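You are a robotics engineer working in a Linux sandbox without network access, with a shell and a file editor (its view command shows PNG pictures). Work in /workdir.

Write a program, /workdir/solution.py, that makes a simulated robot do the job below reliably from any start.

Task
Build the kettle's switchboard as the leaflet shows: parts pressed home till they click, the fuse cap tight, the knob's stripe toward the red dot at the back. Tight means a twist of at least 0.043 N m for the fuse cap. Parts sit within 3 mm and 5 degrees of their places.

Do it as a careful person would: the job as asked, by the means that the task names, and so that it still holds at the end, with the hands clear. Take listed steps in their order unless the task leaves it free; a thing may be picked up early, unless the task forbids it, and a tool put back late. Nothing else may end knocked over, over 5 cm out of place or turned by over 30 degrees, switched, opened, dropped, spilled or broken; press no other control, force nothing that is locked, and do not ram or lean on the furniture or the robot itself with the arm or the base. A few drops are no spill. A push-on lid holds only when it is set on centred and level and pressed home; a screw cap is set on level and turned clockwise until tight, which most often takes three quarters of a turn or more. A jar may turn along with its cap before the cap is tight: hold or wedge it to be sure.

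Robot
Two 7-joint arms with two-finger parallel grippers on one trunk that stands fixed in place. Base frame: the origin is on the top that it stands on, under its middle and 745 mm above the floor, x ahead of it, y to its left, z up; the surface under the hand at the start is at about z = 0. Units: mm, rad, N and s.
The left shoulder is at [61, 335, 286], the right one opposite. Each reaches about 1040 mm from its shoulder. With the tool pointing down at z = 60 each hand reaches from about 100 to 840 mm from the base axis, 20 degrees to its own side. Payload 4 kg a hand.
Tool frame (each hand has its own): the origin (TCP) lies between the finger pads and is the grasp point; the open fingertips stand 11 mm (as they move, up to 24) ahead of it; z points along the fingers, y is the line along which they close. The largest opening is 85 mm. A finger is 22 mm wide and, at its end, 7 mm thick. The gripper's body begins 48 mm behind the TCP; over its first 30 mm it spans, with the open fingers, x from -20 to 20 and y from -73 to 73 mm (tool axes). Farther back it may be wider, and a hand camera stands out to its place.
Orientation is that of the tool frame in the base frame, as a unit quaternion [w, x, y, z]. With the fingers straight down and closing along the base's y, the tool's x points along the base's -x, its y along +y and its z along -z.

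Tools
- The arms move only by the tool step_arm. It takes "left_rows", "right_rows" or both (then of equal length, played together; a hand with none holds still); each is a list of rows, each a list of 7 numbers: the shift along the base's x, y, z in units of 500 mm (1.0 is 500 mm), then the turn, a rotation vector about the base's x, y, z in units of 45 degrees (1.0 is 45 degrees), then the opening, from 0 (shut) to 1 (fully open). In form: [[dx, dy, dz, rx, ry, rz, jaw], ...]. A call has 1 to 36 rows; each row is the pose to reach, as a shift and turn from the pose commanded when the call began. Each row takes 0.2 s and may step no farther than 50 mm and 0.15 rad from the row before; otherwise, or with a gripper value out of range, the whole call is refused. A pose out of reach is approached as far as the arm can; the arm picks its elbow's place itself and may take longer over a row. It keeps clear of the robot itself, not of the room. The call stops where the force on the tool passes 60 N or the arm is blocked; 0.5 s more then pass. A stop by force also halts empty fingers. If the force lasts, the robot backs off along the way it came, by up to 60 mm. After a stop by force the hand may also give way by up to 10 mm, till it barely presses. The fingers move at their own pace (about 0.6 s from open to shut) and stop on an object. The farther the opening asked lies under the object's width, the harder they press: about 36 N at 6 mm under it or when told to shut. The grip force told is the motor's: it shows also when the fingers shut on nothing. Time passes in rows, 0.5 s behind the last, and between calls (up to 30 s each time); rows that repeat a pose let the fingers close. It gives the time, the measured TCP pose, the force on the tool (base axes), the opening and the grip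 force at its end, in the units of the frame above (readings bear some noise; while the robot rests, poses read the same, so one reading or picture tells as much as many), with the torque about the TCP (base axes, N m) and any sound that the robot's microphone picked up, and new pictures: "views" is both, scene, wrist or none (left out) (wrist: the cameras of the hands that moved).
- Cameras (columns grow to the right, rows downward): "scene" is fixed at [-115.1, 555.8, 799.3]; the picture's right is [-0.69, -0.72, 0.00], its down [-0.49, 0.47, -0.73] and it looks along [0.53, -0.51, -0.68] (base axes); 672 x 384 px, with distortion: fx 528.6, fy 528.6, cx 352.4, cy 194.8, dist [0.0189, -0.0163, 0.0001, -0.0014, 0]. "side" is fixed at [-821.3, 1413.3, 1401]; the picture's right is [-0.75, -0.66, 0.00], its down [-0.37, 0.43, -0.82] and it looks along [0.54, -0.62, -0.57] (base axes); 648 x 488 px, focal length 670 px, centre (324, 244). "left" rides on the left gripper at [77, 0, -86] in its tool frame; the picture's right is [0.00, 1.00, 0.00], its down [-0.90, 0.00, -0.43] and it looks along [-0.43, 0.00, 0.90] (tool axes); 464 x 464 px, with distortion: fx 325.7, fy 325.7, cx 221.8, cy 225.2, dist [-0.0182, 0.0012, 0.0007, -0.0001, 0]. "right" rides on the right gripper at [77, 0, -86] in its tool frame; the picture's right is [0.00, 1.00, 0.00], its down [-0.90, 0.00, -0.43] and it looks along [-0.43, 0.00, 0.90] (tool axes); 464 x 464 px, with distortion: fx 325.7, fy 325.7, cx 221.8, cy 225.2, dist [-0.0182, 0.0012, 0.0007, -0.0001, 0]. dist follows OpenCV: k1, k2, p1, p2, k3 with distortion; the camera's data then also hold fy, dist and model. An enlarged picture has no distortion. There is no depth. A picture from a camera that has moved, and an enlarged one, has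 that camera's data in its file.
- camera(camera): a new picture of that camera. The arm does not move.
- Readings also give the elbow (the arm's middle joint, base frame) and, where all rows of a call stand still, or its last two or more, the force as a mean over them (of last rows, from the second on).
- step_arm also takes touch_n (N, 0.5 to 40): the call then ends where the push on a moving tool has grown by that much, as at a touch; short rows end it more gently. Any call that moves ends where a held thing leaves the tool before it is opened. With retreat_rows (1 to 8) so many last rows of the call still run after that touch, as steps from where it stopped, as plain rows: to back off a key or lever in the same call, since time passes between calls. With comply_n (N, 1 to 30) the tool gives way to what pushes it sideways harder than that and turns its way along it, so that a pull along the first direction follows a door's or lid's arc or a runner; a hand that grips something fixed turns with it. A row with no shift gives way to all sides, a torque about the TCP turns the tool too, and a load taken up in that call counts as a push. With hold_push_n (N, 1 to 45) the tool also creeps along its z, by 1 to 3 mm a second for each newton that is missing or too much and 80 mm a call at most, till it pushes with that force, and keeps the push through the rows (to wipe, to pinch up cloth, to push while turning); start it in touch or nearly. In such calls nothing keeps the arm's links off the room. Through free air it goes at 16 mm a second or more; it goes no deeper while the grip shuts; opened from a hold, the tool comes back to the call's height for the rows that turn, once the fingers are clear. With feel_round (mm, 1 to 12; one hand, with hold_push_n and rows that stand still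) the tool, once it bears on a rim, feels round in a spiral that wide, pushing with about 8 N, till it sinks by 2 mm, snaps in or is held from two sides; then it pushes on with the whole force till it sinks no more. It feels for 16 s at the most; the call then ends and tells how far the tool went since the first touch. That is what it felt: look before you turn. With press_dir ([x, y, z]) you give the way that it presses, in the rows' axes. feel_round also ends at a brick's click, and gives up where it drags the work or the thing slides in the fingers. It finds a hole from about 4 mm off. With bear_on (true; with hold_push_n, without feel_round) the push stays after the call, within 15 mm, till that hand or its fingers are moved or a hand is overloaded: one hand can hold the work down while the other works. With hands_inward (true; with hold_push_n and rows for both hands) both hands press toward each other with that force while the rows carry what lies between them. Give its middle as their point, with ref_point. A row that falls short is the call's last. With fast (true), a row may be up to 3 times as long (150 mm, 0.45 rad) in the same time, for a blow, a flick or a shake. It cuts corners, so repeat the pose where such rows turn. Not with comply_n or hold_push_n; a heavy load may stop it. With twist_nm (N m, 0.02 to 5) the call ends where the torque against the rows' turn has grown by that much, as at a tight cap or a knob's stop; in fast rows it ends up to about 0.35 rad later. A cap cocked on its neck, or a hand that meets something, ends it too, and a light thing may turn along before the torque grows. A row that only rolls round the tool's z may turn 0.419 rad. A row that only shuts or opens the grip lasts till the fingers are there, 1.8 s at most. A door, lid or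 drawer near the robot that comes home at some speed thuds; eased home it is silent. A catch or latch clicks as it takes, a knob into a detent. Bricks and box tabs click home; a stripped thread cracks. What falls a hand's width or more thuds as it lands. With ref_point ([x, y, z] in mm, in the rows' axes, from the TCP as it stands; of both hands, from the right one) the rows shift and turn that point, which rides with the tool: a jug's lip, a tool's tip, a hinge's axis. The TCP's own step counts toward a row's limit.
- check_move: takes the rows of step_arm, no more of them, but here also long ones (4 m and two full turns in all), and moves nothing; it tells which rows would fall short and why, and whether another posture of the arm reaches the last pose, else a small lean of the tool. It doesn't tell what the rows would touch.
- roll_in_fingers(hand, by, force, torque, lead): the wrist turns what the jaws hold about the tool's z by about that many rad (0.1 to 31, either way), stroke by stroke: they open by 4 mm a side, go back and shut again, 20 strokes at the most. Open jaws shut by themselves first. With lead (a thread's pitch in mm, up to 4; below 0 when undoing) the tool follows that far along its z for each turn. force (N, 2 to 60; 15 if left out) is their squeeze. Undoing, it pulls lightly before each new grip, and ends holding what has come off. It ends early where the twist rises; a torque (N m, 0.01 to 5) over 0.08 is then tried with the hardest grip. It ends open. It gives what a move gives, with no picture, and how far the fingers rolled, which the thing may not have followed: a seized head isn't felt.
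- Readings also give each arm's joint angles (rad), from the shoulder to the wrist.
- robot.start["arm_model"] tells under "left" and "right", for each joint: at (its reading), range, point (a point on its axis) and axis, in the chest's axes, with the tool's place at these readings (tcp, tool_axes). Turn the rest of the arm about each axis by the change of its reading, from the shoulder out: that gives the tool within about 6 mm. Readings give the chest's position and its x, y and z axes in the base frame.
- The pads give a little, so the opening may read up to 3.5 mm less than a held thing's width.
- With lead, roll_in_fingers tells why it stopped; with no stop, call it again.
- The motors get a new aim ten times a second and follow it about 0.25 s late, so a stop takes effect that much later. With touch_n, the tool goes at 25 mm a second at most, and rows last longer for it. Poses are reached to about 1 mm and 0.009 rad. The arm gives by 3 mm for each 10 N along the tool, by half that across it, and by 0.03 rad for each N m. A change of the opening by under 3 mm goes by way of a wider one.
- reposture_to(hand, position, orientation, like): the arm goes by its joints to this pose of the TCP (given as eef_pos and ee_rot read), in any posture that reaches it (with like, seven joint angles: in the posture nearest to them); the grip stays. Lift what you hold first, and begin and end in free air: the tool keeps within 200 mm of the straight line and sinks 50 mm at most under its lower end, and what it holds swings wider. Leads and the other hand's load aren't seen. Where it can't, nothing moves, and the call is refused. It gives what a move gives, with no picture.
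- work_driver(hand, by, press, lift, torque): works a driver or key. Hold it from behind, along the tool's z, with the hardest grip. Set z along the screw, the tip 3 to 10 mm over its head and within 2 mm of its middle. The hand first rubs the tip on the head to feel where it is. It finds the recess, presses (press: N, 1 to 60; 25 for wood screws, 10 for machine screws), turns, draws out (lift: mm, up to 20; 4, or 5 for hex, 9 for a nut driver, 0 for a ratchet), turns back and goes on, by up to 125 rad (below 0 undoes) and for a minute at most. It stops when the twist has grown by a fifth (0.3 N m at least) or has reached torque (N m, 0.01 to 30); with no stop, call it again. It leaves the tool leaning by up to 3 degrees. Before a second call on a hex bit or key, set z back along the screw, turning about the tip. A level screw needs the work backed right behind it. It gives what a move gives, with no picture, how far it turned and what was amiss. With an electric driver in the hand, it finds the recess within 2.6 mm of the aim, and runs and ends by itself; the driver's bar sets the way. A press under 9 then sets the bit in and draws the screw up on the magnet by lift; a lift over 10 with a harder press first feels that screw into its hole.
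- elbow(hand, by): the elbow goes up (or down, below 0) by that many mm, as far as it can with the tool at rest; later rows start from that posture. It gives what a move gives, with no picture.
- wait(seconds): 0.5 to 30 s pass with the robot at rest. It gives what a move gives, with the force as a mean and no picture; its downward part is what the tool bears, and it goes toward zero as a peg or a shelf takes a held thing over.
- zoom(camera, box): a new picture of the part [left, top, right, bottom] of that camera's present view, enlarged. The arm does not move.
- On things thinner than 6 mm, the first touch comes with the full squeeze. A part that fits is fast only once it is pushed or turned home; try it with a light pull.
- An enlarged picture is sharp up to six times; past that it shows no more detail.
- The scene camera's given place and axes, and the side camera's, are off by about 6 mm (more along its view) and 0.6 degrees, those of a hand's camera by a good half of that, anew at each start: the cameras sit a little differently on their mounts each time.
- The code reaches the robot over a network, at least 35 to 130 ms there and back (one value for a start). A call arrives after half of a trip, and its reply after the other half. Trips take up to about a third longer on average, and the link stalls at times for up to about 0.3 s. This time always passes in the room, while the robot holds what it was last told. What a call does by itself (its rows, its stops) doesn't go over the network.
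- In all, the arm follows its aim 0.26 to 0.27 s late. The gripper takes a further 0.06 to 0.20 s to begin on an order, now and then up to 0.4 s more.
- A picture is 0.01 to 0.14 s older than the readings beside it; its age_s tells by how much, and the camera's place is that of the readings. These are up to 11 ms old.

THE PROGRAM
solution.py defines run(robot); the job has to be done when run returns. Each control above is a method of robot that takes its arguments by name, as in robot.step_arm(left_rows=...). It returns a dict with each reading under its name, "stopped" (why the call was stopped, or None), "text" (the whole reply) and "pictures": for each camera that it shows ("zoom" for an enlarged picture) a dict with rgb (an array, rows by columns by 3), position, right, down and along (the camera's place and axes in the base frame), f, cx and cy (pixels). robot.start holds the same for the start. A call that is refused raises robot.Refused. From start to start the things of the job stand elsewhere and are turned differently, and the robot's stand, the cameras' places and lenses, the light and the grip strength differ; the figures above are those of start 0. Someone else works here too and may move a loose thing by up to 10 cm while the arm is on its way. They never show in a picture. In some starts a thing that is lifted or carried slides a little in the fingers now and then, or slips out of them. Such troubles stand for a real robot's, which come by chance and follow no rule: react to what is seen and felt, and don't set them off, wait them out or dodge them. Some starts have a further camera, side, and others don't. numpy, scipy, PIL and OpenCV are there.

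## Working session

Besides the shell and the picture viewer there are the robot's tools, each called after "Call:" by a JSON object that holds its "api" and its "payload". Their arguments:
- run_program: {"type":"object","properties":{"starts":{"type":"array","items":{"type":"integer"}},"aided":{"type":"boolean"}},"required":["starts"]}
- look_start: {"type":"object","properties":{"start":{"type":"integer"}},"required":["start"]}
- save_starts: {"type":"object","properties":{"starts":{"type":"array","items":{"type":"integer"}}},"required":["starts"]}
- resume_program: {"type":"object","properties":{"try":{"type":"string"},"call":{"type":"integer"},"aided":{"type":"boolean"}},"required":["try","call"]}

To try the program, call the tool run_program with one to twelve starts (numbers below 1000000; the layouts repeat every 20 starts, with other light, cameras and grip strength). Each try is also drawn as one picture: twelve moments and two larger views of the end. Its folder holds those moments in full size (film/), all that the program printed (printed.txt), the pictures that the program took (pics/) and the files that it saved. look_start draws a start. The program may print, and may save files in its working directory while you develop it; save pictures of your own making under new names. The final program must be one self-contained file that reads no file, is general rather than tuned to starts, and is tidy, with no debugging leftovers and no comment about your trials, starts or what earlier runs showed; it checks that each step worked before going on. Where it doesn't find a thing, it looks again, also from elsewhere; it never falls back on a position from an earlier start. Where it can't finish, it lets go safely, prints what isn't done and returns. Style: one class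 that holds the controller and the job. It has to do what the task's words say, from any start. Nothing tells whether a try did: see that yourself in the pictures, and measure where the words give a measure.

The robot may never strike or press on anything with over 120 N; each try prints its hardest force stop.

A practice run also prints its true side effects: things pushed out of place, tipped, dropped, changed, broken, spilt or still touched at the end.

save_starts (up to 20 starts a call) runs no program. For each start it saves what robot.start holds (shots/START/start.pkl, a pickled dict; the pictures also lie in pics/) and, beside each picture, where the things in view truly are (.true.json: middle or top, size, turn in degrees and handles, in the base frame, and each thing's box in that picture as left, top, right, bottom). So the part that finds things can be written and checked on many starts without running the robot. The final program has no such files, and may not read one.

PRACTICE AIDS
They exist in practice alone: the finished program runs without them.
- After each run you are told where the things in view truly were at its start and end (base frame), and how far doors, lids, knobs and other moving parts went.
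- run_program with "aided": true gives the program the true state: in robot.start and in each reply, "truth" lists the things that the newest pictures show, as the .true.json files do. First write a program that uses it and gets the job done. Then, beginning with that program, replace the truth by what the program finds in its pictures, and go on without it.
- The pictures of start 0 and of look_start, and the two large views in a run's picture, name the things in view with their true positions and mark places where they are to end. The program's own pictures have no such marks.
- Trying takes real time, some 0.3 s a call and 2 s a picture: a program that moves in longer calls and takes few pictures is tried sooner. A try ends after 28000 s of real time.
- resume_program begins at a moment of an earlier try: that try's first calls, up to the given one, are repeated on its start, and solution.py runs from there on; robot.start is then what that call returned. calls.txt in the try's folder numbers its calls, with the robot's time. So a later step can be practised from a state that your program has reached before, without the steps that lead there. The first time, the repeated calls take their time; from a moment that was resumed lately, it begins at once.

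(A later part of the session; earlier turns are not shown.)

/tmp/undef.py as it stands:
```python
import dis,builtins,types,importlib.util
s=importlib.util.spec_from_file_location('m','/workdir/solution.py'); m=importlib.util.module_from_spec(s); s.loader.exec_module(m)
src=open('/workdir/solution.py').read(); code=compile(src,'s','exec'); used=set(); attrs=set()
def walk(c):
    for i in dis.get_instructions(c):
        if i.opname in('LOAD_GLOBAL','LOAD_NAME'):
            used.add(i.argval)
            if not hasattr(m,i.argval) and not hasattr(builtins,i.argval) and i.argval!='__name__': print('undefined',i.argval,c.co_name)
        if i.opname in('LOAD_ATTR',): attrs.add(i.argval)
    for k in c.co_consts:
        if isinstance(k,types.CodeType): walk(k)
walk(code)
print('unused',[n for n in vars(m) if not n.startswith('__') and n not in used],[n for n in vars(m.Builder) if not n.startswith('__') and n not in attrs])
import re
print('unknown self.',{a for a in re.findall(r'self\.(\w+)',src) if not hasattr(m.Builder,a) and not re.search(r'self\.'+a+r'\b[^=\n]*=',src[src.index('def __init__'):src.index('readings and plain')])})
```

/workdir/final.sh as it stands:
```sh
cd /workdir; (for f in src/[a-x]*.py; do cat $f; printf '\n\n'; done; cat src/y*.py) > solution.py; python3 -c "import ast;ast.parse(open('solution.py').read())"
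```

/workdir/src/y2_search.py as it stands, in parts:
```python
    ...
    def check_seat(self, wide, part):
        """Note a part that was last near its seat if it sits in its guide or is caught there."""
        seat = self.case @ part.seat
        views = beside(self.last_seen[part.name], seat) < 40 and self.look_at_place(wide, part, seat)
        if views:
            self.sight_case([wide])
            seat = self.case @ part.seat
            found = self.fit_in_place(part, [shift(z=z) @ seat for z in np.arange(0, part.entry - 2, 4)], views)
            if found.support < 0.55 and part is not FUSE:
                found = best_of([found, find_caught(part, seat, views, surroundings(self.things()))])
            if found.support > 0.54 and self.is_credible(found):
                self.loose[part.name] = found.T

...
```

```bash
cd /workdir && cat src/y4_job.py
```

```text
    # ------------------------------------------------------------ picking and placing

    def feel_way(self, hand, goal, force=6, slow=12.0):
        """Move straight to a goal, slowly over the last stretch; False where something is touched before."""
        path = glide(self.aim[hand], goal, stride=1.5)
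        fast = max(0, len(path) - int(slow / 1.5))
        return self.follow(hand, path[:fast][::-3][::-1] + path[fast:], touch_n=force)

    def check_hold(self):
        held, width = self.held, self.width(self.held.hand)
        if width < 1.5:
            self.last_seen[held.part.name], self.held = self.measured(held.hand) @ held.T, None
            raise RuntimeError("it has left the fingers")
        if abs(width - held.width) > 4.5:
            held.width = width
            raise RuntimeError("it has turned in the fingers")

    def pick(self, plan):
        """Take a part up as planned; False if it turns out to lie differently."""
        part, hand = plan.part, plan.hand
        self.failures.append((hand, self.loose[part.name] @ plan.grasp))
        self.opening[hand] = min(85.0, plan.width + plan.spare)
        if not self.go(hand, self.loose[part.name] @ plan.grasp @ shift(z=-BACK_OFF), plan.first_posture):
            raise RuntimeError("the way to it is barred")
        found = self.look_at_part(hand, part, self.loose[part.name])
        if not found.plausible or found.part is not part:
            self.failures.pop()
            self.refute(part)
            if found.plausible:
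                self.loose[found.part.name] = found.T
            raise RuntimeError("it is not where it was seen")
        if part.is_round and (plan.goal.seat is None or not part.folds):
            found.T = spun_like(found.T, self.loose[part.name])
        away, turned = gap(found.T @ plan.grasp, self.loose[part.name] @ plan.grasp)
        self.loose[part.name], tool = found.T, found.T @ plan.grasp
        room = clearance(carried(tool, working_spheres(plan.width)), self.obstacles(but=[part.name]))
        if away > 8 or turned > 12 or room < 0.5:
            self.failures.pop()
            return False
        self.move(hand, tool @ shift(z=-0.6 * BACK_OFF), stride=12)
        if not self.feel_way(hand, tool):
            self.forget(part.name)
            raise RuntimeError("the fingers met something")
        if part is FUSE and tilt(found.T) > 30:  # so thin a thing is only caught with the fingertips on the ground
            self.feel_way(hand, tool @ shift(z=3), force=3)
        self.grip(hand, 0)
        self.forget(part.name)
        if abs(self.width(hand) - plan.width) > min(4.5, 0.75 * plan.width):
            self.grip(hand, plan.width + plan.spare)
            raise RuntimeError("the fingers did not close on it as they should")
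        miss = inverse(self.measured(hand)) @ tool
        in_hand = twist([0, rotvec(miss)[1], 0, miss[0, 3], 0, miss[2, 3]]) @ inverse(plan.grasp)
        self.held = SimpleNamespace(hand=hand, part=part, T=in_hand, width=plan.width, sure=tilt(found.T) < 0.5)
        self.move(hand, shift(z=30) @ self.aim[hand], stride=8)
        self.check_hold()
        return True

    def carry(self, goal, posture=None):
        """Bring the held part to a pose."""
        held = self.held
        for _ in range(2):
            arrived = self.travel(held.hand, goal @ inverse(held.T), posture)
            self.check_hold()
            if arrived:
                return
        raise RuntimeError("the way with it is barred")

    def sight_held(self, views):
        """Measure how the part lies in the fingers."""
        held, screens = self.held, surroundings(self.things()).screens
        tool = self.measured(held.hand)
        T, has_slipped = fit_in_hand(held, tool, views, screens)
        if edge_support(held.part.shape, T, views, 0.4, screens)[0] < 0.25:
            raise RuntimeError("it cannot be made out in the fingers")
        held.T, held.sure = inverse(tool) @ T, held.sure and not has_slipped

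    def sight_case(self, views):
        """Measure where the case is, past whatever the hand holds."""
        shape, held = assembly(*self.built), self.held
        screens = moved_planes(self.measured(held.hand) @ held.T, held.part.shape.planes) if held else ()
        case, support = best_fit(shape, [self.case], views, (2.5, 1.5, 1, 0.7, 0.5), LEVEL, screens)
        if support < 0.4:
            guesses = [case, *around(self.case, 4)]
            case, support = best_fit(shape, guesses, views, (6, 4, 2.5, 1.5, 1, 0.5), LEVEL, screens)
        if support > 0.25:
            self.case = case
        return support > 0.25

    def let_go(self):
        """Open the fingers a little and note where the part was left."""
        held, self.held = self.held, None
        self.loose[held.part.name] = self.measured(held.hand) @ held.T
        self.grip(held.hand, held.width + SPARE)

    def back_off(self, hand):
        self.move(hand, self.aim[hand] @ shift(z=-BACK_OFF), stride=12)

    def put_down(self, place, posture=None):
        """Set the held part down in a pose."""
        held, shape, hover = self.held, self.held.part.shape, shift(z=35) @ place
        self.carry(hover, posture)
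        self.sight_held([self.look(held.hand, apply(hover, shape.middle), 1.6 * shape.size.max())])
        self.move(held.hand, shift(z=20) @ place @ inverse(held.T), stride=10)
        self.feel_way(held.hand, shift(z=-1.5) @ place @ inverse(held.T), force=4)
        self.check_hold()
        self.let_go()
        self.back_off(held.hand)

    def lay_aside(self):
        """Set the held part down on a free spot, turned as it is; failing that, lower it as far as there is room."""
        held, hand, part = self.held, self.held.hand, self.held.part
        T = self.measured(hand) @ held.T
        self.move(hand, shift(z=float(np.clip(CASE_TOP + 45 - T[2, 3], 0, 60))) @ self.aim[hand], stride=8)
        turned = T if tilt(T) > 25 else leaning(T[:3, 2], EZ) @ T
        if part is FRAME:
            places = [self.board @ FRAME_REST @ seat for seat in seats(FRAME)]
            places.sort(key=lambda place: gap(place, T)[1])
        else:
            spots, solids, trunk = self.free_spots(part, T[:3, 3]), self.obstacles(), self.trunk_spheres()
            places = [set_on(part, spot, turn(EZ, yaw) @ turned) for yaw in (0, 45, -45, 90, -90) for spot in spots]
            places.sort(key=lambda place: clearance(carried(place @ inverse(held.T), PALM), solids, trunk) < 15)
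        for place in places[:8]:
            if self.travel(hand, shift(z=30) @ place @ inverse(held.T)):
                self.feel_way(hand, shift(z=-6) @ place @ inverse(held.T), force=4, slow=24)
                break
        else:
            path = glide(self.aim[hand], shift(z=-self.aim[hand][2, 3]) @ self.aim[hand], stride=4)
            room = clearance(carried(path, PALM), self.obstacles(), self.trunk_spheres())
            self.follow(hand, path[:np.argmax(np.r_[room, 0] < 10)], touch_n=4)
        self.let_go()
        self.forget(part.name)

    def recover(self):
        """After a mishap: set down what is held and lift the hands clear."""
        if self.held:
            self.lay_aside()
        for hand in HANDS:
            if self.aim[hand][2, 3] < 125:
                self.back_off(hand)

    # ------------------------------------------------------------ fitting

    def insert(self, plan):
        """Bring the held part into its guide and leave it there."""
        held, part, hand = self.held, plan.part, plan.hand

        def over(height):
            return shift(z=height) @ self.case @ plan.goal.seat @ inverse(held.T)

        def height():
            return (self.measured(hand) @ held.T - self.case @ part.seat)[2, 3]

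        def sight(close):
            self.check_hold()
            views = [self.look(hand)]
            if close:
                for end in (-95, 0, 95) if part is FRAME else (0,):
                    point = apply(self.measured(hand) @ held.T, part.shape.middle + end * EX)
                    if in_picture(views[0], project(views[0], point)[0], -40):
                        views.append(self.look(hand, point, 80))
            self.sight_held(views[-1:] if part is not FRAME else views)
            if not self.sight_case(views):
                self.recover()
                self.find_case()
                raise RuntimeError("the case was not where it had been")

        hover = 42 - part.seat[2, 3]
        self.carry(shift(z=hover) @ self.case @ plan.goal.seat, plan.second_posture)
        sight(False)
        self.move(hand, over(hover - 3), stride=10)
        self.feel_way(hand, over(part.entry + 4), slow=0)
        nudges = [(0, 0), (0, 0), (1, 0), (-1, 0), (0, 1), (0, -1),
                  *((step, 0) for step in (2, -2, 3, -3) if part is FUSE)]
        for along, across in np.array(nudges) * (0.6 if part is FRAME else 1.2):
            sight(True)
            closing = self.aim[hand][:3, 1]
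            aside = shift(*along * np.cross(closing, EZ) + across * closing)
            self.move(hand, aside @ over(part.entry + 2.5), stride=3)
            self.feel_way(hand, aside @ over(part.release), force=5, slow=30)
            self.check_hold()
            if height() < part.entry - 2.5:
                if height() > part.release + 1.5:
                    self.move(hand, shift(z=part.release - height()) @ self.aim[hand], stride=1.5)
                self.let_go()
                return
            if abs(height() - part.entry) < 2.5:
                held.T = inverse(self.measured(hand)) @ shift(z=part.entry - height()) @ self.measured(hand) @ held.T
                held.sure = True
            self.move(hand, shift(z=part.entry + 4 - height()) @ self.aim[hand], stride=3)
        raise RuntimeError("it does not enter its place")

    def stand_over(self, part, height, opening):
        """Bring a hand upright over a part's seat, its tips at this height of the part; gives the hand and its pose."""
        tools = [self.case @ part.seat @ turn(EZ, angle) @ shift(z=height + tip_depth(opening)) @ DOWN
                 for angle in range(0, 360, 30 if part.is_round else 180)]
        hand, tool = min(itertools.product(HANDS, tools), key=lambda way: sum(gap(self.aim[way[0]], way[1])))
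        away, turned = gap(self.aim[hand], tool)
        if away < 60 and turned < 30:
            self.move(hand, raised(self.aim[hand], tool[2, 3]), stride=8)
            self.opening[hand] = opening
            self.move(hand, tool, stride=15, rest=1)
            return hand, tool
        for hand in HANDS:
            if self.aim[hand][2, 3] < 160:
                self.back_off(hand)
        solids = self.obstacles()
        ways = [(cost + 0.3 * self.is_parked(hand), hand, tool, posture)
                for hand in HANDS for tool in tools[::1 + 2 * part.is_round]
                for posture, cost in self.reach(hand, shift(z=10) @ tool, solids).values()]
        for _, hand, tool, posture in sorted(ways, key=lambda way: way[0]):
            self.opening[hand] = opening
            if self.go(hand, shift(z=25) @ tool, posture) and self.move(hand, tool, stride=12):
                return hand, tool
        raise RuntimeError("no hand gets over its place")

    def push(self, part, opening, top, force, lead):
        """Push on a part with the fingertips from so far above; True when the part is down."""
        hand, tool = self.stand_over(part, top + lead, opening)
        overrun = max(4, force / 3.3)
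        self.feel_way(hand, shift(z=-lead - overrun) @ tool, force=force, slow=lead / 2 + overrun)
        is_down = abs(self.measured(hand)[2, 3] - tool[2, 3] + lead) < 1.6
        self.move(hand, tool, stride=8)
        return is_down

    def catches(self):
        """How many more catches were heard to take than to let go since the work on this part began."""
        return len(self.sounds) - 2 * self.sounds.count("pop")

    def relatch(self, part):
        """Where a catch has let go during the work on a part, push the earlier ones home again, the nearest first."""
        for other in sorted(map(PARTS.get, self.built), key=lambda other: beside(other.seat, part.seat)):
            if "pop" in self.sounds and self.catches() < part.clicks and not other.is_round:
                opening, top, force = other.press
                self.push(other, max(opening, ASTRIDE), top, force, part.shape.size[2] + 6)

    def press(self, part):
        """Press a part in its guide home, till its catch is heard to take."""
        opening, top, force = part.press
        is_down = False
        for more in (0, 6, 12):
            if is_down:
                self.reseat(part, self.case @ part.seat, lift=4)
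            is_down = self.push(part, opening, top, min(force + more, 40), min(part.entry, part.release + 6) + 3)
            if is_down:
                self.relatch(part)
                if self.catches() >= part.clicks:
                    return
        if not is_down:
            self.is_stuck = not part.is_round
            self.refute(part)
            raise RuntimeError("it does not go home")
        print(f"The {part.name} sits at its depth, but its catch was not heard to take.")

    def roll(self, hand, by):
        """Turn the cap in the fingers along its thread: by how much they rolled, and whether its twist stopped them."""
        self.order("roll_in_fingers", hand=hand, by=by, force=15, torque=CAP_TORQUE,
                   lead=float(np.copysign(CAP_PITCH, by)))
        self.aim[hand], self.opening[hand] = self.measured(hand), self.width(hand)
        rolled = re.search(r"fingers rolled: -?([\d.]+)", self.reply["text"])
        return float(rolled[1]) if rolled else 0.0, "twist" in (self.reply["stopped"] or "")

    def screw(self, part):
        """Turn the cap that sits on its neck till it is tight; one that jams early is undone and started again."""
        thread = (self.loose[part.name] - self.case @ part.seat)[2, 3] / CAP_PITCH * 2 * np.pi
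        lead, opening, turned = part.band[1] + part.entry - 8, part.shape.size[0] + 12, 0.0
        hand, tool = self.stand_over(part, 11 + lead, opening)
        if not self.feel_way(hand, shift(z=-lead) @ tool):
            self.forget(part.name)
            raise RuntimeError("the fingers met something")
        for _ in range(4):
            rolled, stiff = self.roll(hand, 16)
            turned += rolled
            if stiff and (turned > 5 or thread < 7):
                return
            if stiff:
                self.roll(hand, -turned - 3)
                self.grip(hand, opening)
                turned = 0.0
        self.forget(part.name)
        raise RuntimeError("it does not get tight")

    def reseat(self, part, T, lift):
        """Lift a part that sits at T a little, turn it straight and let it go again."""
        (low, high), width, in_case = part.band, part.shape.size[1], inverse(self.case) @ T
        lead = part.shape.size[2] - 0.55 * low - 0.45 * high + 4
        hand, tool = self.stand_over(part, (in_case - part.seat)[2, 3] + part.shape.size[2] + 4, width + 10)
        tool = shift(z=-lead) @ tool
        if self.feel_way(hand, tool):
            self.grip(hand, width - 4)
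            self.move(hand, shift(z=lift) @ tool, stride=2)
            self.move(hand, shift(z=lift) @ tool @ turn(EZ, misturn(part, in_case)), twist_nm=0.15)
            self.grip(hand, width + 10)

    def inspect(self, part, opening, heights=(0,)):
        """Find a part on its seat, or so far over it; gives by how many degrees it is turned from its right way."""
        hand, _ = self.stand_over(part, part.shape.size[2] + 28, opening)
        self.forget(part.name)
        self.sight_case([self.look(hand)])
        seat = self.case @ part.seat
        views = [self.look(hand, apply(seat, part.shape.middle), 1.3 * part.shape.size.max() + 30)]
        spins = [T for T in lookalikes(part, seat) if tilt(T) < 1][:None if part.folds == 1 else 1]
        found = self.fit_in_place(part, [shift(z=height) @ T for height in heights for T in spins], views)
        if not found.plausible or beside(found.T, seat) > 2.5:
            raise RuntimeError("it is not seen in its place")
        self.loose[part.name] = found.T
        return misturn(part, inverse(self.case) @ found.T)

    def align(self, part):
        """Turn the knob on its shaft till its stripe is seen to point the right way; its catch will keep it so."""
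        for _ in range(4):
            error = self.inspect(part, part.shape.size[1] + 10, (0.5, 2.5))
            if abs(error) < (TURN_TOLERANCE if "snap" in self.sounds else 1.8):
                return
            self.reseat(part, self.loose[part.name], lift=1.5)

    def in_guide(self, part):
        T = inverse(self.case) @ self.loose[part.name]
        offset = (T - part.seat)[:3, 3]
        return (np.linalg.norm(offset[:2]) < 3.5 and offset[2] < part.entry - 1 and tilt(T) < 10
                and (part.is_round or abs(misturn(part, T)) < 30))

    def advance(self, part):
        """Take the next step with a part; True once it is in its place."""
        if part.name not in self.loose:
            self.search(part)
        is_stuck, self.is_stuck = self.is_stuck, False
        if is_stuck or not self.in_guide(part):
            plan = self.plan(part) or self.plan_room(part)
            if not self.pick(plan):
                return False
            if plan.goal.seat is None:
                self.put_down(plan.goal.T, plan.second_posture)
                return False
            self.insert(plan)
        if part is CAP:
            self.screw(part)
        elif part is KNOB:
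            self.align(part)
        self.press(part)
        return abs(self.inspect(part, part.press[0])) < TURN_TOLERANCE

    def fit(self, part):
        self.sounds, self.failures = [], []
        for _ in range(20):
            try:
                if self.advance(part):
                    del self.loose[part.name]
                    self.built.append(part.name)
                    return
            except self.troubles as trouble:
                print(f"Trouble with the {part.name}: {trouble}.")
                self.recover()
        raise RuntimeError(f"the {part.name} could not be fitted")

    def build(self):
        try:
            self.survey()
            for part in PARTS.values():
                self.fit(part)
            print("The switchboard is built.")
        except self.troubles as trouble:
            print(f"Stopped: {trouble}. Not done: {', '.join(name for name in PARTS if name not in self.built)}.")
        with contextlib.suppress(*self.troubles):
            self.recover()
        for hand in HANDS * 2:
            self.park(hand)


def run(robot):
    Builder(robot).build()
```

```bash
cd /workdir && sed -i 's/if found.support < 0.55 and part is not FUSE:/if found.support < 0.55 and not part.is_round:/' src/y2_search.py && sh final.sh && python3 /tmp/undef.py; awk 'length>120{print FILENAME": "FNR}' src/*.py; grep -n "is_round:" solution.py | head; grep -n "import" solution.py | head -20; cp solution.py keep/solution_046.py; cp -r src keep/src_046
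```

```text
unused ['run'] []
unknown self. set()
1349:    if part.is_round:
1794:            if found.support < 0.55 and not part.is_round:
2211:            if "pop" in self.sounds and self.catches() < part.clicks and not other.is_round:
1:import contextlib
2:import functools
3:import itertools
4:import re
5:from types import SimpleNamespace
7:import cv2
8:import numpy as np
9:from scipy.optimize import least_squares, linear_sum_assignment, linprog
10:from scipy.spatial import ConvexHull
11:from scipy.spatial.transform import Rotation
```

Call:
{"api": "run_program", "payload": {"starts": [60,61,62,63,64,65,66,67,68,69], "aided": false}}

```text
start 60: the program ran to its end; ended at 822 s after 416 calls; force stops 0; side effects: none; picture: runs/046_start60/film.png
truly, at the start (base frame, mm): fuse middle [435.0, 300.0, 27.0], turned -90.0 degrees; fuse holder middle [531.0, 170.0, 19.0], turned -51.0 degrees; pilot lamp middle [224.0, -214.0, 26.0], turned -64.0 degrees; red switch middle [342.0, -228.0, 26.0], turned 14.0 degrees; three-pin socket middle [489.0, 315.0, 25.0], turned 88.0 degrees; white switch middle [198.0, 206.0, 26.0], turned -34.0 degrees; two-pin socket middle [483.0, 385.0, 16.0], turned 70.0 degrees; timer unit middle [443.0, -255.0, 30.0], turned 48.0 degrees; cover frame middle [255.0, -10.0, 24.0], turned -90.0 degrees; fuse cap middle [418.0, 328.0, 20.0], turned -97.0 degrees; timer knob middle [283.0, -394.0, 9.0], turned -89.0 degrees; night light middle [476.0, -362.0, 34.0], turned -108.0 degrees; switchboard case middle [380.0, -10.0, 34.0], turned -90.0 degrees; green work board middle [340.0, -10.0, 14.0], turned -90.0 degrees; leaflet middle [610.0, -110.0, 133.0], turned -90.0 degrees
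truly, at the end (base frame, mm): fuse middle [380.0, 91.0, 70.0], turned -120.0 degrees; fuse holder middle [380.0, 91.0, 58.0], turned -90.0 degrees; pilot lamp middle [381.0, 68.0, 56.0], turned -90.0 degrees; red switch middle [380.0, 46.0, 56.0], turned 91.0 degrees; three-pin socket middle [380.0, 12.0, 55.0], turned -90.0 degrees; white switch middle [381.0, -21.0, 56.0], turned -90.0 degrees; two-pin socket middle [380.0, -55.0, 55.0], turned -90.0 degrees; timer unit middle [380.0, -100.0, 60.0], turned -90.0 degrees; cover frame middle [380.0, -10.0, 64.0], turned -90.0 degrees; fuse cap middle [380.0, 91.0, 81.0], turned -116.0 degrees; timer knob middle [380.0, -100.0, 79.0], turned -90.0 degrees; night light middle [380.0, -54.0, 79.0], turned -90.0 degrees
The switchboard is built.

start 61: the program ran to its end; ended at 683 s after 412 calls; force stops 0; side effects: none; picture: runs/046_start61/film.png
truly, at the start (base frame, mm): fuse middle [435.0, 300.0, 27.0], turned -90.0 degrees; fuse holder middle [409.0, 221.0, 28.0], turned 47.0 degrees; pilot lamp middle [403.0, -190.0, 26.0], turned 104.0 degrees; red switch middle [281.0, -251.0, 26.0], turned -62.0 degrees; three-pin socket middle [355.0, 354.0, 25.0], turned 90.0 degrees; white switch middle [213.0, 225.0, 26.0], turned 146.0 degrees; two-pin socket middle [172.0, 28.0, 20.0], turned 81.0 degrees; timer unit middle [131.0, -258.0, 21.0], turned -10.0 degrees; cover frame middle [255.0, -10.0, 24.0], turned -90.0 degrees; fuse cap middle [335.0, 245.0, 20.0], turned -158.0 degrees; timer knob middle [299.0, -323.0, 18.0], turned -99.0 degrees; night light middle [383.0, -303.0, 34.0], turned -100.0 degrees; switchboard case middle [380.0, -10.0, 34.0], turned -90.0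 degrees; green work board middle [340.0, -10.0, 14.0], turned -90.0 degrees; leaflet middle [610.0, -110.0, 133.0], turned -90.0 degrees
truly, at the end (base frame, mm): fuse middle [380.0, 91.0, 70.0], turned -121.0 degrees; fuse holder middle [380.0, 91.0, 58.0], turned 90.0 degrees; pilot lamp middle [380.0, 68.0, 56.0], turned 90.0 degrees; red switch middle [380.0, 46.0, 56.0], turned -90.0 degrees; three-pin socket middle [380.0, 12.0, 55.0], turned -90.0 degrees; white switch middle [380.0, -21.0, 56.0], turned 90.0 degrees; two-pin socket middle [380.0, -55.0, 55.0], turned 90.0 degrees; timer unit middle [380.0, -100.0, 60.0], turned -90.0 degrees; cover frame middle [380.0, -10.0, 64.0], turned -90.0 degrees; fuse cap middle [380.0, 91.0, 81.0], turned -140.0 degrees; timer knob middle [380.0, -100.0, 79.0], turned -90.0 degrees; night light middle [380.0, -56.0, 80.0], turned -90.0 degrees
Trouble with the white switch: it is not where it was seen.
The switchboard is built.

start 62: the program ran to its end; ended at 779 s after 429 calls; force stops 0; side effects: none; picture: runs/046_start62/film.png
truly, at the start (base frame, mm): fuse middle [435.0, 200.0, 27.0], turned -90.0 degrees; fuse holder middle [258.0, 219.0, 28.0], turned -5.0 degrees; pilot lamp middle [374.0, -367.0, 26.0], turned 36.0 degrees; red switch middle [335.0, -295.0, 26.0], turned -72.0 degrees; three-pin socket middle [642.0, 141.0, 16.0], turned -100.0 degrees; white switch middle [299.0, 141.0, 26.0], turned -179.0 degrees; two-pin socket middle [531.0, 74.0, 16.0], turned 51.0 degrees; timer unit middle [169.0, -316.0, 26.0], turned -122.0 degrees; cover frame middle [255.0, -110.0, 24.0], turned -90.0 degrees; fuse cap middle [377.0, 285.0, 10.0], turned -1.0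 degrees; timer knob middle [319.0, -387.0, 18.0], turned -117.0 degrees; night light middle [333.0, -449.0, 34.0], turned 95.0 degrees; switchboard case middle [380.0, -110.0, 34.0], turned -90.0 degrees; green work board middle [340.0, -110.0, 14.0], turned -90.0 degrees; leaflet middle [606.0, -200.0, 133.0], turned -91.0 degrees
truly, at the end (base frame, mm): fuse middle [381.0, -9.0, 70.0], turned -119.0 degrees; fuse holder middle [380.0, -9.0, 58.0], turned -90.0 degrees; pilot lamp middle [381.0, -31.0, 56.0], turned 90.0 degrees; red switch middle [381.0, -54.0, 56.0], turned -90.0 degrees; three-pin socket middle [380.0, -88.0, 55.0], turned -90.0 degrees; white switch middle [381.0, -121.0, 56.0], turned 90.0 degrees; two-pin socket middle [380.0, -155.0, 55.0], turned 90.0 degrees; timer unit middle [380.0, -199.0, 60.0], turned -90.0 degrees; cover frame middle [380.0, -110.0, 64.0], turned -90.0 degrees; fuse cap middle [381.0, -9.0, 81.0], turned 87.0 degrees; timer knob middle [380.0, -199.0, 79.0], turned -91.0 degrees; night light middle [380.0, -155.0, 79.0], turned -90.0 degrees; steeping pan middle [295.0, 820.0, 25.0], turned -90.0 degrees
The switchboard is built.

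start 63: the program ran to its end; ended at 717 s after 421 calls; force stops 0; side effects: none; picture: runs/046_start63/film.png
truly, at the start (base frame, mm): fuse middle [435.0, 200.0, 27.0], turned -90.0 degrees; fuse holder middle [152.0, -46.0, 19.0], turned 142.0 degrees; pilot lamp middle [505.0, -479.0, 21.0], turned 71.0 degrees; red switch middle [387.0, -305.0, 26.0], turned 130.0 degrees; three-pin socket middle [517.0, 275.0, 16.0], turned -17.0 degrees; white switch middle [199.0, 109.0, 26.0], turned 60.0 degrees; two-pin socket middle [340.0, 284.0, 20.0], turned 66.0 degrees; cover frame middle [255.0, -110.0, 24.0], turned -90.0 degrees; fuse cap middle [337.0, 134.0, 20.0], turned 55.0 degrees; timer knob middle [397.0, -418.0, 18.0], turned 133.0 degrees; night light middle [193.0, -429.0, 34.0], turned 103.0 degrees; switchboard case middle [380.0, -110.0, 34.0], turned -90.0 degrees; leaflet middle [610.0, -210.0, 133.0], turned -90.0 degrees; green work board middle [340.0, -110.0, 14.0], turned -90.0 degrees
truly, at the end (base frame, mm): fuse middle [380.0, -9.0, 70.0], turned -91.0 degrees; fuse holder middle [380.0, -9.0, 58.0], turned 90.0 degrees; pilot lamp middle [380.0, -32.0, 56.0], turned 90.0 degrees; red switch middle [380.0, -54.0, 56.0], turned -91.0 degrees; three-pin socket middle [380.0, -88.0, 55.0], turned -90.0 degrees; white switch middle [380.0, -122.0, 56.0], turned 90.0 degrees; two-pin socket middle [380.0, -155.0, 55.0], turned -90.0 degrees; timer unit middle [380.0, -200.0, 60.0], turned -90.0 degrees; cover frame middle [380.0, -110.0, 64.0], turned -90.0 degrees; fuse cap middle [380.0, -9.0, 81.0], turned 1.0 degrees; timer knob middle [380.0, -200.0, 79.0], turned -91.0 degrees; night light middle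 [380.0, -155.0, 79.0], turned 90.0 degrees; steeping pan middle [295.0, 820.0, 25.0], turned -90.0 degrees
Trouble with the fuse holder: it is not where it was seen.
Trouble with the cover frame: it has left the fingers.
The switchboard is built.

start 64: the program ran to its end; ended at 628 s after 374 calls; force stops 0; side effects: none; picture: runs/046_start64/film.png
truly, at the start (base frame, mm): fuse middle [435.0, 200.0, 27.0], turned -90.0 degrees; fuse holder middle [326.0, 275.0, 19.0], turned 93.0 degrees; pilot lamp middle [339.0, -375.0, 26.0], turned -16.0 degrees; red switch middle [345.0, -310.0, 26.0], turned -90.0 degrees; three-pin socket middle [127.0, -16.0, 16.0], turned -42.0 degrees; white switch middle [322.0, 89.0, 26.0], turned 115.0 degrees; two-pin socket middle [262.0, 278.0, 20.0], turned -102.0 degrees; timer unit middle [310.0, -468.0, 30.0], turned -47.0 degrees; cover frame middle [255.0, -110.0, 24.0], turned -90.0 degrees; fuse cap middle [381.0, 174.0, 20.0], turned 100.0 degrees; timer knob middle [390.0, -403.0, 18.0], turned -111.0 degrees; night light middle [432.0, -327.0, 34.0], turned -141.0 degrees; leaflet middle [611.0, -132.0, 133.0], turned -90.0 degrees; switchboard case middle [380.0, -110.0, 34.0], turned -90.0 degrees; green work board middle [340.0, -110.0, 14.0], turned -90.0 degrees
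truly, at the end (base frame, mm): fuse middle [380.0, -9.0, 70.0], turned -88.0 degrees; fuse holder middle [380.0, -9.0, 58.0], turned 90.0 degrees; pilot lamp middle [380.0, -32.0, 56.0], turned 90.0 degrees; red switch middle [380.0, -54.0, 56.0], turned -90.0 degrees; three-pin socket middle [380.0, -88.0, 55.0], turned -90.0 degrees; white switch middle [381.0, -121.0, 56.0], turned 90.0 degrees; two-pin socket middle [380.0, -155.0, 55.0], turned -90.0 degrees; timer unit middle [380.0, -200.0, 60.0], turned -90.0 degrees; cover frame middle [380.0, -110.0, 64.0], turned -90.0 degrees; fuse cap middle [380.0, -9.0, 81.0], turned 61.0 degrees; timer knob middle [380.0, -200.0, 79.0], turned -90.0 degrees; night light middle [380.0, -155.0, 79.0], turned -90.0 degrees; steeping pan middle [295.0, 820.0, 25.0], turned -90.0 degrees
The switchboard is built.

start 65: the program ran to its end; ended at 878 s after 476 calls; force stops 0; side effects: none; picture: runs/046_start65/film.png
truly, at the start (base frame, mm): fuse middle [385.0, 200.0, 27.0], turned -90.0 degrees; fuse holder middle [78.0, 110.0, 19.0], turned -146.0 degrees; pilot lamp middle [190.0, -337.0, 26.0], turned -38.0 degrees; red switch middle [303.0, -280.0, 26.0], turned -109.0 degrees; three-pin socket middle [178.0, 166.0, 25.0], turned -112.0 degrees; white switch middle [188.0, 86.0, 26.0], turned -175.0 degrees; two-pin socket middle [180.0, 233.0, 25.0], turned 177.0 degrees; timer unit middle [312.0, -345.0, 30.0], turned -61.0 degrees; cover frame middle [205.0, -110.0, 24.0], turned -90.0 degrees; fuse cap middle [257.0, 213.0, 20.0], turned 111.0 degrees; timer knob middle [404.0, -335.0, 18.0], turned -52.0 degrees; night light middle [409.0, -517.0, 25.0], turned -159.0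 degrees; leaflet middle [559.0, -197.0, 133.0], turned -90.0 degrees; switchboard case middle [330.0, -110.0, 34.0], turned -90.0 degrees; green work board middle [290.0, -110.0, 14.0], turned -90.0 degrees
truly, at the end (base frame, mm): fuse middle [330.0, -10.0, 70.0], turned -120.0 degrees; fuse holder middle [330.0, -9.0, 58.0], turned -90.0 degrees; pilot lamp middle [330.0, -32.0, 56.0], turned -90.0 degrees; red switch middle [330.0, -54.0, 56.0], turned -90.0 degrees; three-pin socket middle [330.0, -88.0, 55.0], turned -90.0 degrees; white switch middle [330.0, -122.0, 56.0], turned 90.0 degrees; two-pin socket middle [330.0, -155.0, 55.0], turned -90.0 degrees; timer unit middle [330.0, -200.0, 60.0], turned -90.0 degrees; cover frame middle [330.0, -110.0, 64.0], turned -90.0 degrees; fuse cap middle [330.0, -9.0, 81.0], turned 97.0 degrees; timer knob middle [330.0, -200.0, 79.0], turned -90.0 degrees; night light middle [330.0, -155.0, 79.0], turned -90.0 degrees
Trouble with the fuse holder: it has left the fingers.
Trouble with the fuse holder: it has left the fingers.
Trouble with the three-pin socket: it is not where it was seen.
The switchboard is built.

start 66: the program ran to its end; ended at 1676 s after 1424 calls; force stops 0; side effects: none; picture: runs/046_start66/film.png
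truly, at the start (base frame, mm): fuse middle [385.0, 200.0, 27.0], turned -90.0 degrees; fuse holder middle [398.0, 127.0, 28.0], turned -151.0 degrees; pilot lamp middle [104.0, -30.0, 17.0], turned 4.0 degrees; red switch middle [321.0, -311.0, 26.0], turned 46.0 degrees; three-pin socket middle [379.0, 286.0, 16.0], turned -31.0 degrees; white switch middle [155.0, 49.0, 26.0], turned -158.0 degrees; two-pin socket middle [115.0, 189.0, 20.0], turned 22.0 degrees; timer unit middle [400.0, -327.0, 30.0], turned -73.0 degrees; cover frame middle [205.0, -110.0, 24.0], turned -90.0 degrees; fuse cap middle [229.0, 142.0, 20.0], turned -177.0 degrees; timer knob middle [343.0, -415.0, 18.0], turned 131.0 degrees; night light middle [287.0, -472.0, 34.0], turned -175.0 degrees; leaflet middle [564.0, -281.0, 133.0], turned -91.0 degrees; switchboard case middle [330.0, -110.0, 34.0], turned -90.0 degrees; green work board middle [290.0, -110.0, 14.0], turned -90.0 degrees
truly, at the end (base frame, mm): fuse middle [385.0, 200.0, 27.0], turned -90.0 degrees; fuse holder middle [330.0, -9.0, 58.0], turned -90.0 degrees; pilot lamp middle [330.0, -32.0, 56.0], turned -90.0 degrees; red switch middle [330.0, -55.0, 56.0], turned 90.0 degrees; three-pin socket middle [330.0, -88.0, 55.0], turned -90.0 degrees; white switch middle [330.0, -122.0, 56.0], turned 90.0 degrees; two-pin socket middle [115.0, 189.0, 20.0], turned 21.0 degrees; timer unit middle [400.0, -327.0, 30.0], turned -73.0 degrees; cover frame middle [205.0, -110.0, 24.0], turned -90.0 degrees; fuse cap middle [229.0, 142.0, 20.0], turned -177.0 degrees; timer knob middle [343.0, -415.0, 18.0], turned 131.0 degrees; night light middle [287.0, -472.0, 34.0], turned -175.0 degrees; leaflet middle [564.0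, -281.0, 133.0], turned -91.0 degrees
Trouble with the pilot lamp: it is not where it was seen.
Trouble with the two-pin socket: it is not where it was seen.
Trouble with the two-pin socket: it is not where it was seen.
Trouble with the two-pin socket: it is not to be seen.
Trouble with the two-pin socket: it is not where it was seen.
Trouble with the two-pin socket: it is not where it was seen.
Trouble with the two-pin socket: it is not to be seen.
Trouble with the two-pin socket: it is not where it was seen.
Trouble with the two-pin socket: it is not where it was seen.
Trouble with the two-pin socket: it is not to be seen.
Trouble with the two-pin socket: it is not where it was seen.
Trouble with the two-pin socket: it is not where it was seen.
Trouble with the two-pin socket: it is not to be seen.
Trouble with the two-pin socket: it is not where it was seen.
Trouble with the two-pin socket: it is not where it was seen.
Trouble with the two-pin socket: it is not to be seen.
Trouble with the two-pin socket: it is not where it was seen.
Trouble with the two-pin socket: it is not where it was seen.
Trouble with the two-pin socket: it is not to be seen.
Trouble with the two-pin socket: it is not where it was seen.
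Trouble with the two-pin socket: it is not where it was seen.
Stopped: the two-pin socket could not be fitted. Not done: two-pin socket, timer unit, cover frame, fuse, fuse cap, timer knob, night light.

start 67: the program ran to its end; ended at 698 s after 440 calls; force stops 0; side effects: none; picture: runs/046_start67/film.png
truly, at the start (base frame, mm): fuse middle [435.0, 350.0, 27.0], turned -90.0 degrees; fuse holder middle [400.0, 361.0, 28.0], turned -179.0 degrees; pilot lamp middle [336.0, -294.0, 26.0], turned -65.0 degrees; red switch middle [378.0, -222.0, 26.0], turned -167.0 degrees; three-pin socket middle [158.0, 106.0, 16.0], turned -57.0 degrees; white switch middle [168.0, 229.0, 17.0], turned -31.0 degrees; two-pin socket middle [576.0, 300.0, 16.0], turned 174.0 degrees; timer unit middle [303.0, -142.0, 30.0], turned 151.0 degrees; cover frame middle [255.0, 40.0, 24.0], turned -90.0 degrees; fuse cap middle [261.0, 304.0, 20.0], turned 144.0 degrees; timer knob middle [272.0, -328.0, 18.0], turned -157.0 degrees; night light middle [401.0, -365.0, 25.0], turned 173.0 degrees; switchboard case middle [380.0, 40.0, 34.0], turned -90.0 degrees; green work board middle [340.0, 40.0, 14.0], turned -90.0 degrees; leaflet middle [608.0, -65.0, 133.0], turned -91.0 degrees
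truly, at the end (base frame, mm): fuse middle [379.0, 141.0, 70.0], turned -135.0 degrees; fuse holder middle [380.0, 141.0, 58.0], turned 90.0 degrees; pilot lamp middle [380.0, 118.0, 56.0], turned -90.0 degrees; red switch middle [380.0, 96.0, 56.0], turned -90.0 degrees; three-pin socket middle [380.0, 62.0, 55.0], turned -90.0 degrees; white switch middle [380.0, 29.0, 56.0], turned -90.0 degrees; two-pin socket middle [380.0, -5.0, 55.0], turned 90.0 degrees; timer unit middle [380.0, -50.0, 60.0], turned -90.0 degrees; cover frame middle [380.0, 40.0, 64.0], turned -90.0 degrees; fuse cap middle [380.0, 141.0, 81.0], turned 126.0 degrees; timer knob middle [380.0, -50.0, 79.0], turned -90.0 degrees; night light middle [380.0, -4.0, 79.0], turned -90.0 degrees
Trouble with the timer knob: it has turned in the fingers.
The switchboard is built.

start 68: the program ran to its end; ended at 660 s after 412 calls; force stops 0; side effects: none; picture: runs/046_start68/film.png
truly, at the start (base frame, mm): fuse middle [435.0, 200.0, 27.0], turned -90.0 degrees; fuse holder middle [259.0, 151.0, 28.0], turned 2.0 degrees; pilot lamp middle [432.0, -508.0, 17.0], turned -152.0 degrees; red switch middle [357.0, -285.0, 26.0], turned 17.0 degrees; three-pin socket middle [528.0, 108.0, 16.0], turned -25.0 degrees; white switch middle [266.0, 75.0, 26.0], turned 165.0 degrees; two-pin socket middle [414.0, 255.0, 25.0], turned -91.0 degrees; timer unit middle [326.0, -432.0, 30.0], turned -142.0 degrees; cover frame middle [255.0, -110.0, 24.0], turned -90.0 degrees; fuse cap middle [292.0, 284.0, 11.0], turned 55.0 degrees; timer knob middle [415.0, -350.0, 18.0], turned -144.0 degrees; night light middle [134.0, -360.0, 23.0], turned 175.0 degrees; leaflet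 middle [609.0, -241.0, 133.0], turned -89.0 degrees; switchboard case middle [380.0, -110.0, 34.0], turned -90.0 degrees; green work board middle [340.0, -110.0, 14.0], turned -90.0 degrees
truly, at the end (base frame, mm): fuse middle [380.0, -9.0, 70.0], turned -90.0 degrees; fuse holder middle [380.0, -9.0, 58.0], turned -90.0 degrees; pilot lamp middle [380.0, -32.0, 56.0], turned -90.0 degrees; red switch middle [380.0, -54.0, 56.0], turned 90.0 degrees; three-pin socket middle [380.0, -88.0, 55.0], turned -90.0 degrees; white switch middle [380.0, -121.0, 56.0], turned 90.0 degrees; two-pin socket middle [380.0, -155.0, 55.0], turned -90.0 degrees; timer unit middle [380.0, -200.0, 60.0], turned -90.0 degrees; cover frame middle [380.0, -110.0, 64.0], turned -90.0 degrees; fuse cap middle [380.0, -9.0, 81.0], turned 34.0 degrees; timer knob middle [380.0, -200.0, 79.0], turned -90.0 degrees; night light middle [380.0, -154.0, 79.0], turned 90.0 degrees; steeping pan middle [295.0, 820.0, 25.0], turned -90.0 degrees
The switchboard is built.

start 69: the program ran to its end; ended at 624 s after 376 calls; force stops 0; side effects: none; picture: runs/046_start69/film.png
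truly, at the start (base frame, mm): fuse middle [385.0, 200.0, 27.0], turned -90.0 degrees; fuse holder middle [433.0, 153.0, 28.0], turned -99.0 degrees; pilot lamp middle [505.0, -469.0, 17.0], turned 56.0 degrees; red switch middle [227.0, -266.0, 26.0], turned -65.0 degrees; three-pin socket middle [98.0, -184.0, 16.0], turned -105.0 degrees; two-pin socket middle [302.0, 281.0, 20.0], turned -131.0 degrees; timer unit middle [290.0, -459.0, 30.0], turned 57.0 degrees; cover frame middle [205.0, -110.0, 24.0], turned -90.0 degrees; fuse cap middle [338.0, 159.0, 20.0], turned 144.0 degrees; timer knob middle [338.0, -394.0, 18.0], turned -26.0 degrees; night light middle [426.0, -301.0, 34.0], turned -81.0 degrees; switchboard case middle [330.0, -110.0, 34.0], turned -90.0 degrees; leaflet middle [560.0, -210.0, 133.0], turned -90.0 degrees; green work board middle [290.0, -110.0, 14.0], turned -90.0 degrees
truly, at the end (base frame, mm): fuse middle [330.0, -9.0, 70.0], turned -89.0 degrees; fuse holder middle [330.0, -9.0, 58.0], turned -90.0 degrees; pilot lamp middle [330.0, -32.0, 56.0], turned 90.0 degrees; red switch middle [330.0, -54.0, 56.0], turned -89.0 degrees; three-pin socket middle [330.0, -88.0, 55.0], turned -90.0 degrees; white switch middle [330.0, -122.0, 56.0], turned 90.0 degrees; two-pin socket middle [330.0, -155.0, 55.0], turned 90.0 degrees; timer unit middle [330.0, -200.0, 60.0], turned -90.0 degrees; cover frame middle [330.0, -110.0, 64.0], turned -90.0 degrees; fuse cap middle [330.0, -9.0, 81.0], turned 74.0 degrees; timer knob middle [330.0, -200.0, 79.0], turned -91.0 degrees; night light middle [330.0, -155.0, 79.0], turned -90.0 degrees; steeping pan middle [245.0, 820.0, 25.0], turned -90.0 degrees; herb cup middle [40.0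, 770.0, 29.0], turned -90.0 degrees
The switchboard is built.
```

```bash
cd /workdir && ls runs/046_start66 && ls runs/046_start66/pics | wc -l && cat runs/046_start66/printed.txt | head -5; sed -n 1,5p runs/046_start66/calls.txt; cat lg.sh; cat sm.sh; cat build2.sh
```

```text
calls.txt
film
film.png
pics
printed.txt
solution.py
1988
Trouble with the pilot lamp: it is not where it was seen.
Trouble with the two-pin socket: it is not where it was seen.
Trouble with the two-pin socket: it is not where it was seen.
Trouble with the two-pin socket: it is not to be seen.
Trouble with the two-pin socket: it is not where it was seen.
1 0.8 s step_arm
2 1.7 s step_arm
3 6.4 s step_arm
4 7.7 s step_arm
5 12.5 s step_arm
# usage: lg.sh run from to
sed -e 's/ q=\[[^]]*\]//' -e 's/ M=\[[^]]*\]//' -e 's/cpu=0\.[0-9] //' -e "s/{'touch_n': \([0-9.]*\)}/T\1/" -e 's/move_exactly/mx/' -e 's/step //' -e 's/, /,/g' runs/$1/log.txt | grep -v 'zoom' | awk -v a=$2 -v b=$3 '/^#/{n=substr($1,2)+0} n>=a&&n<=b' | cut -c1-${4:-220}
# usage: sm.sh run part-regex : summary lines while fitting matching parts
awk -v pat="$2" 'BEGIN{n=split("fuse holder,pilot lamp,red switch,three-pin socket,white switch,two-pin socket,timer unit,cover frame,fuse,fuse cap,timer knob,night light,end",P,",");k=1} /^#/{c=$1} {if (P[k] ~ pat && /^>>|PRINT|REFUSED|Error|File/) print c,$0} /fit ====/{k++}' runs/$1/log.txt | grep -v "sight_case True" | uniq | sed -e 's/, /,/g' -e 's/>> //' | cut -c1-${3:-170}
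cd /workdir; (for f in src/[a-x]*.py; do cat $f; printf '\n\n'; done; cat src/y*.py; cat dev2/log.py; for n in "$@"; do cat dev2/$n.py; done) > solution.py; python3 -c "import ast;ast.parse(open('solution.py').read())"
```

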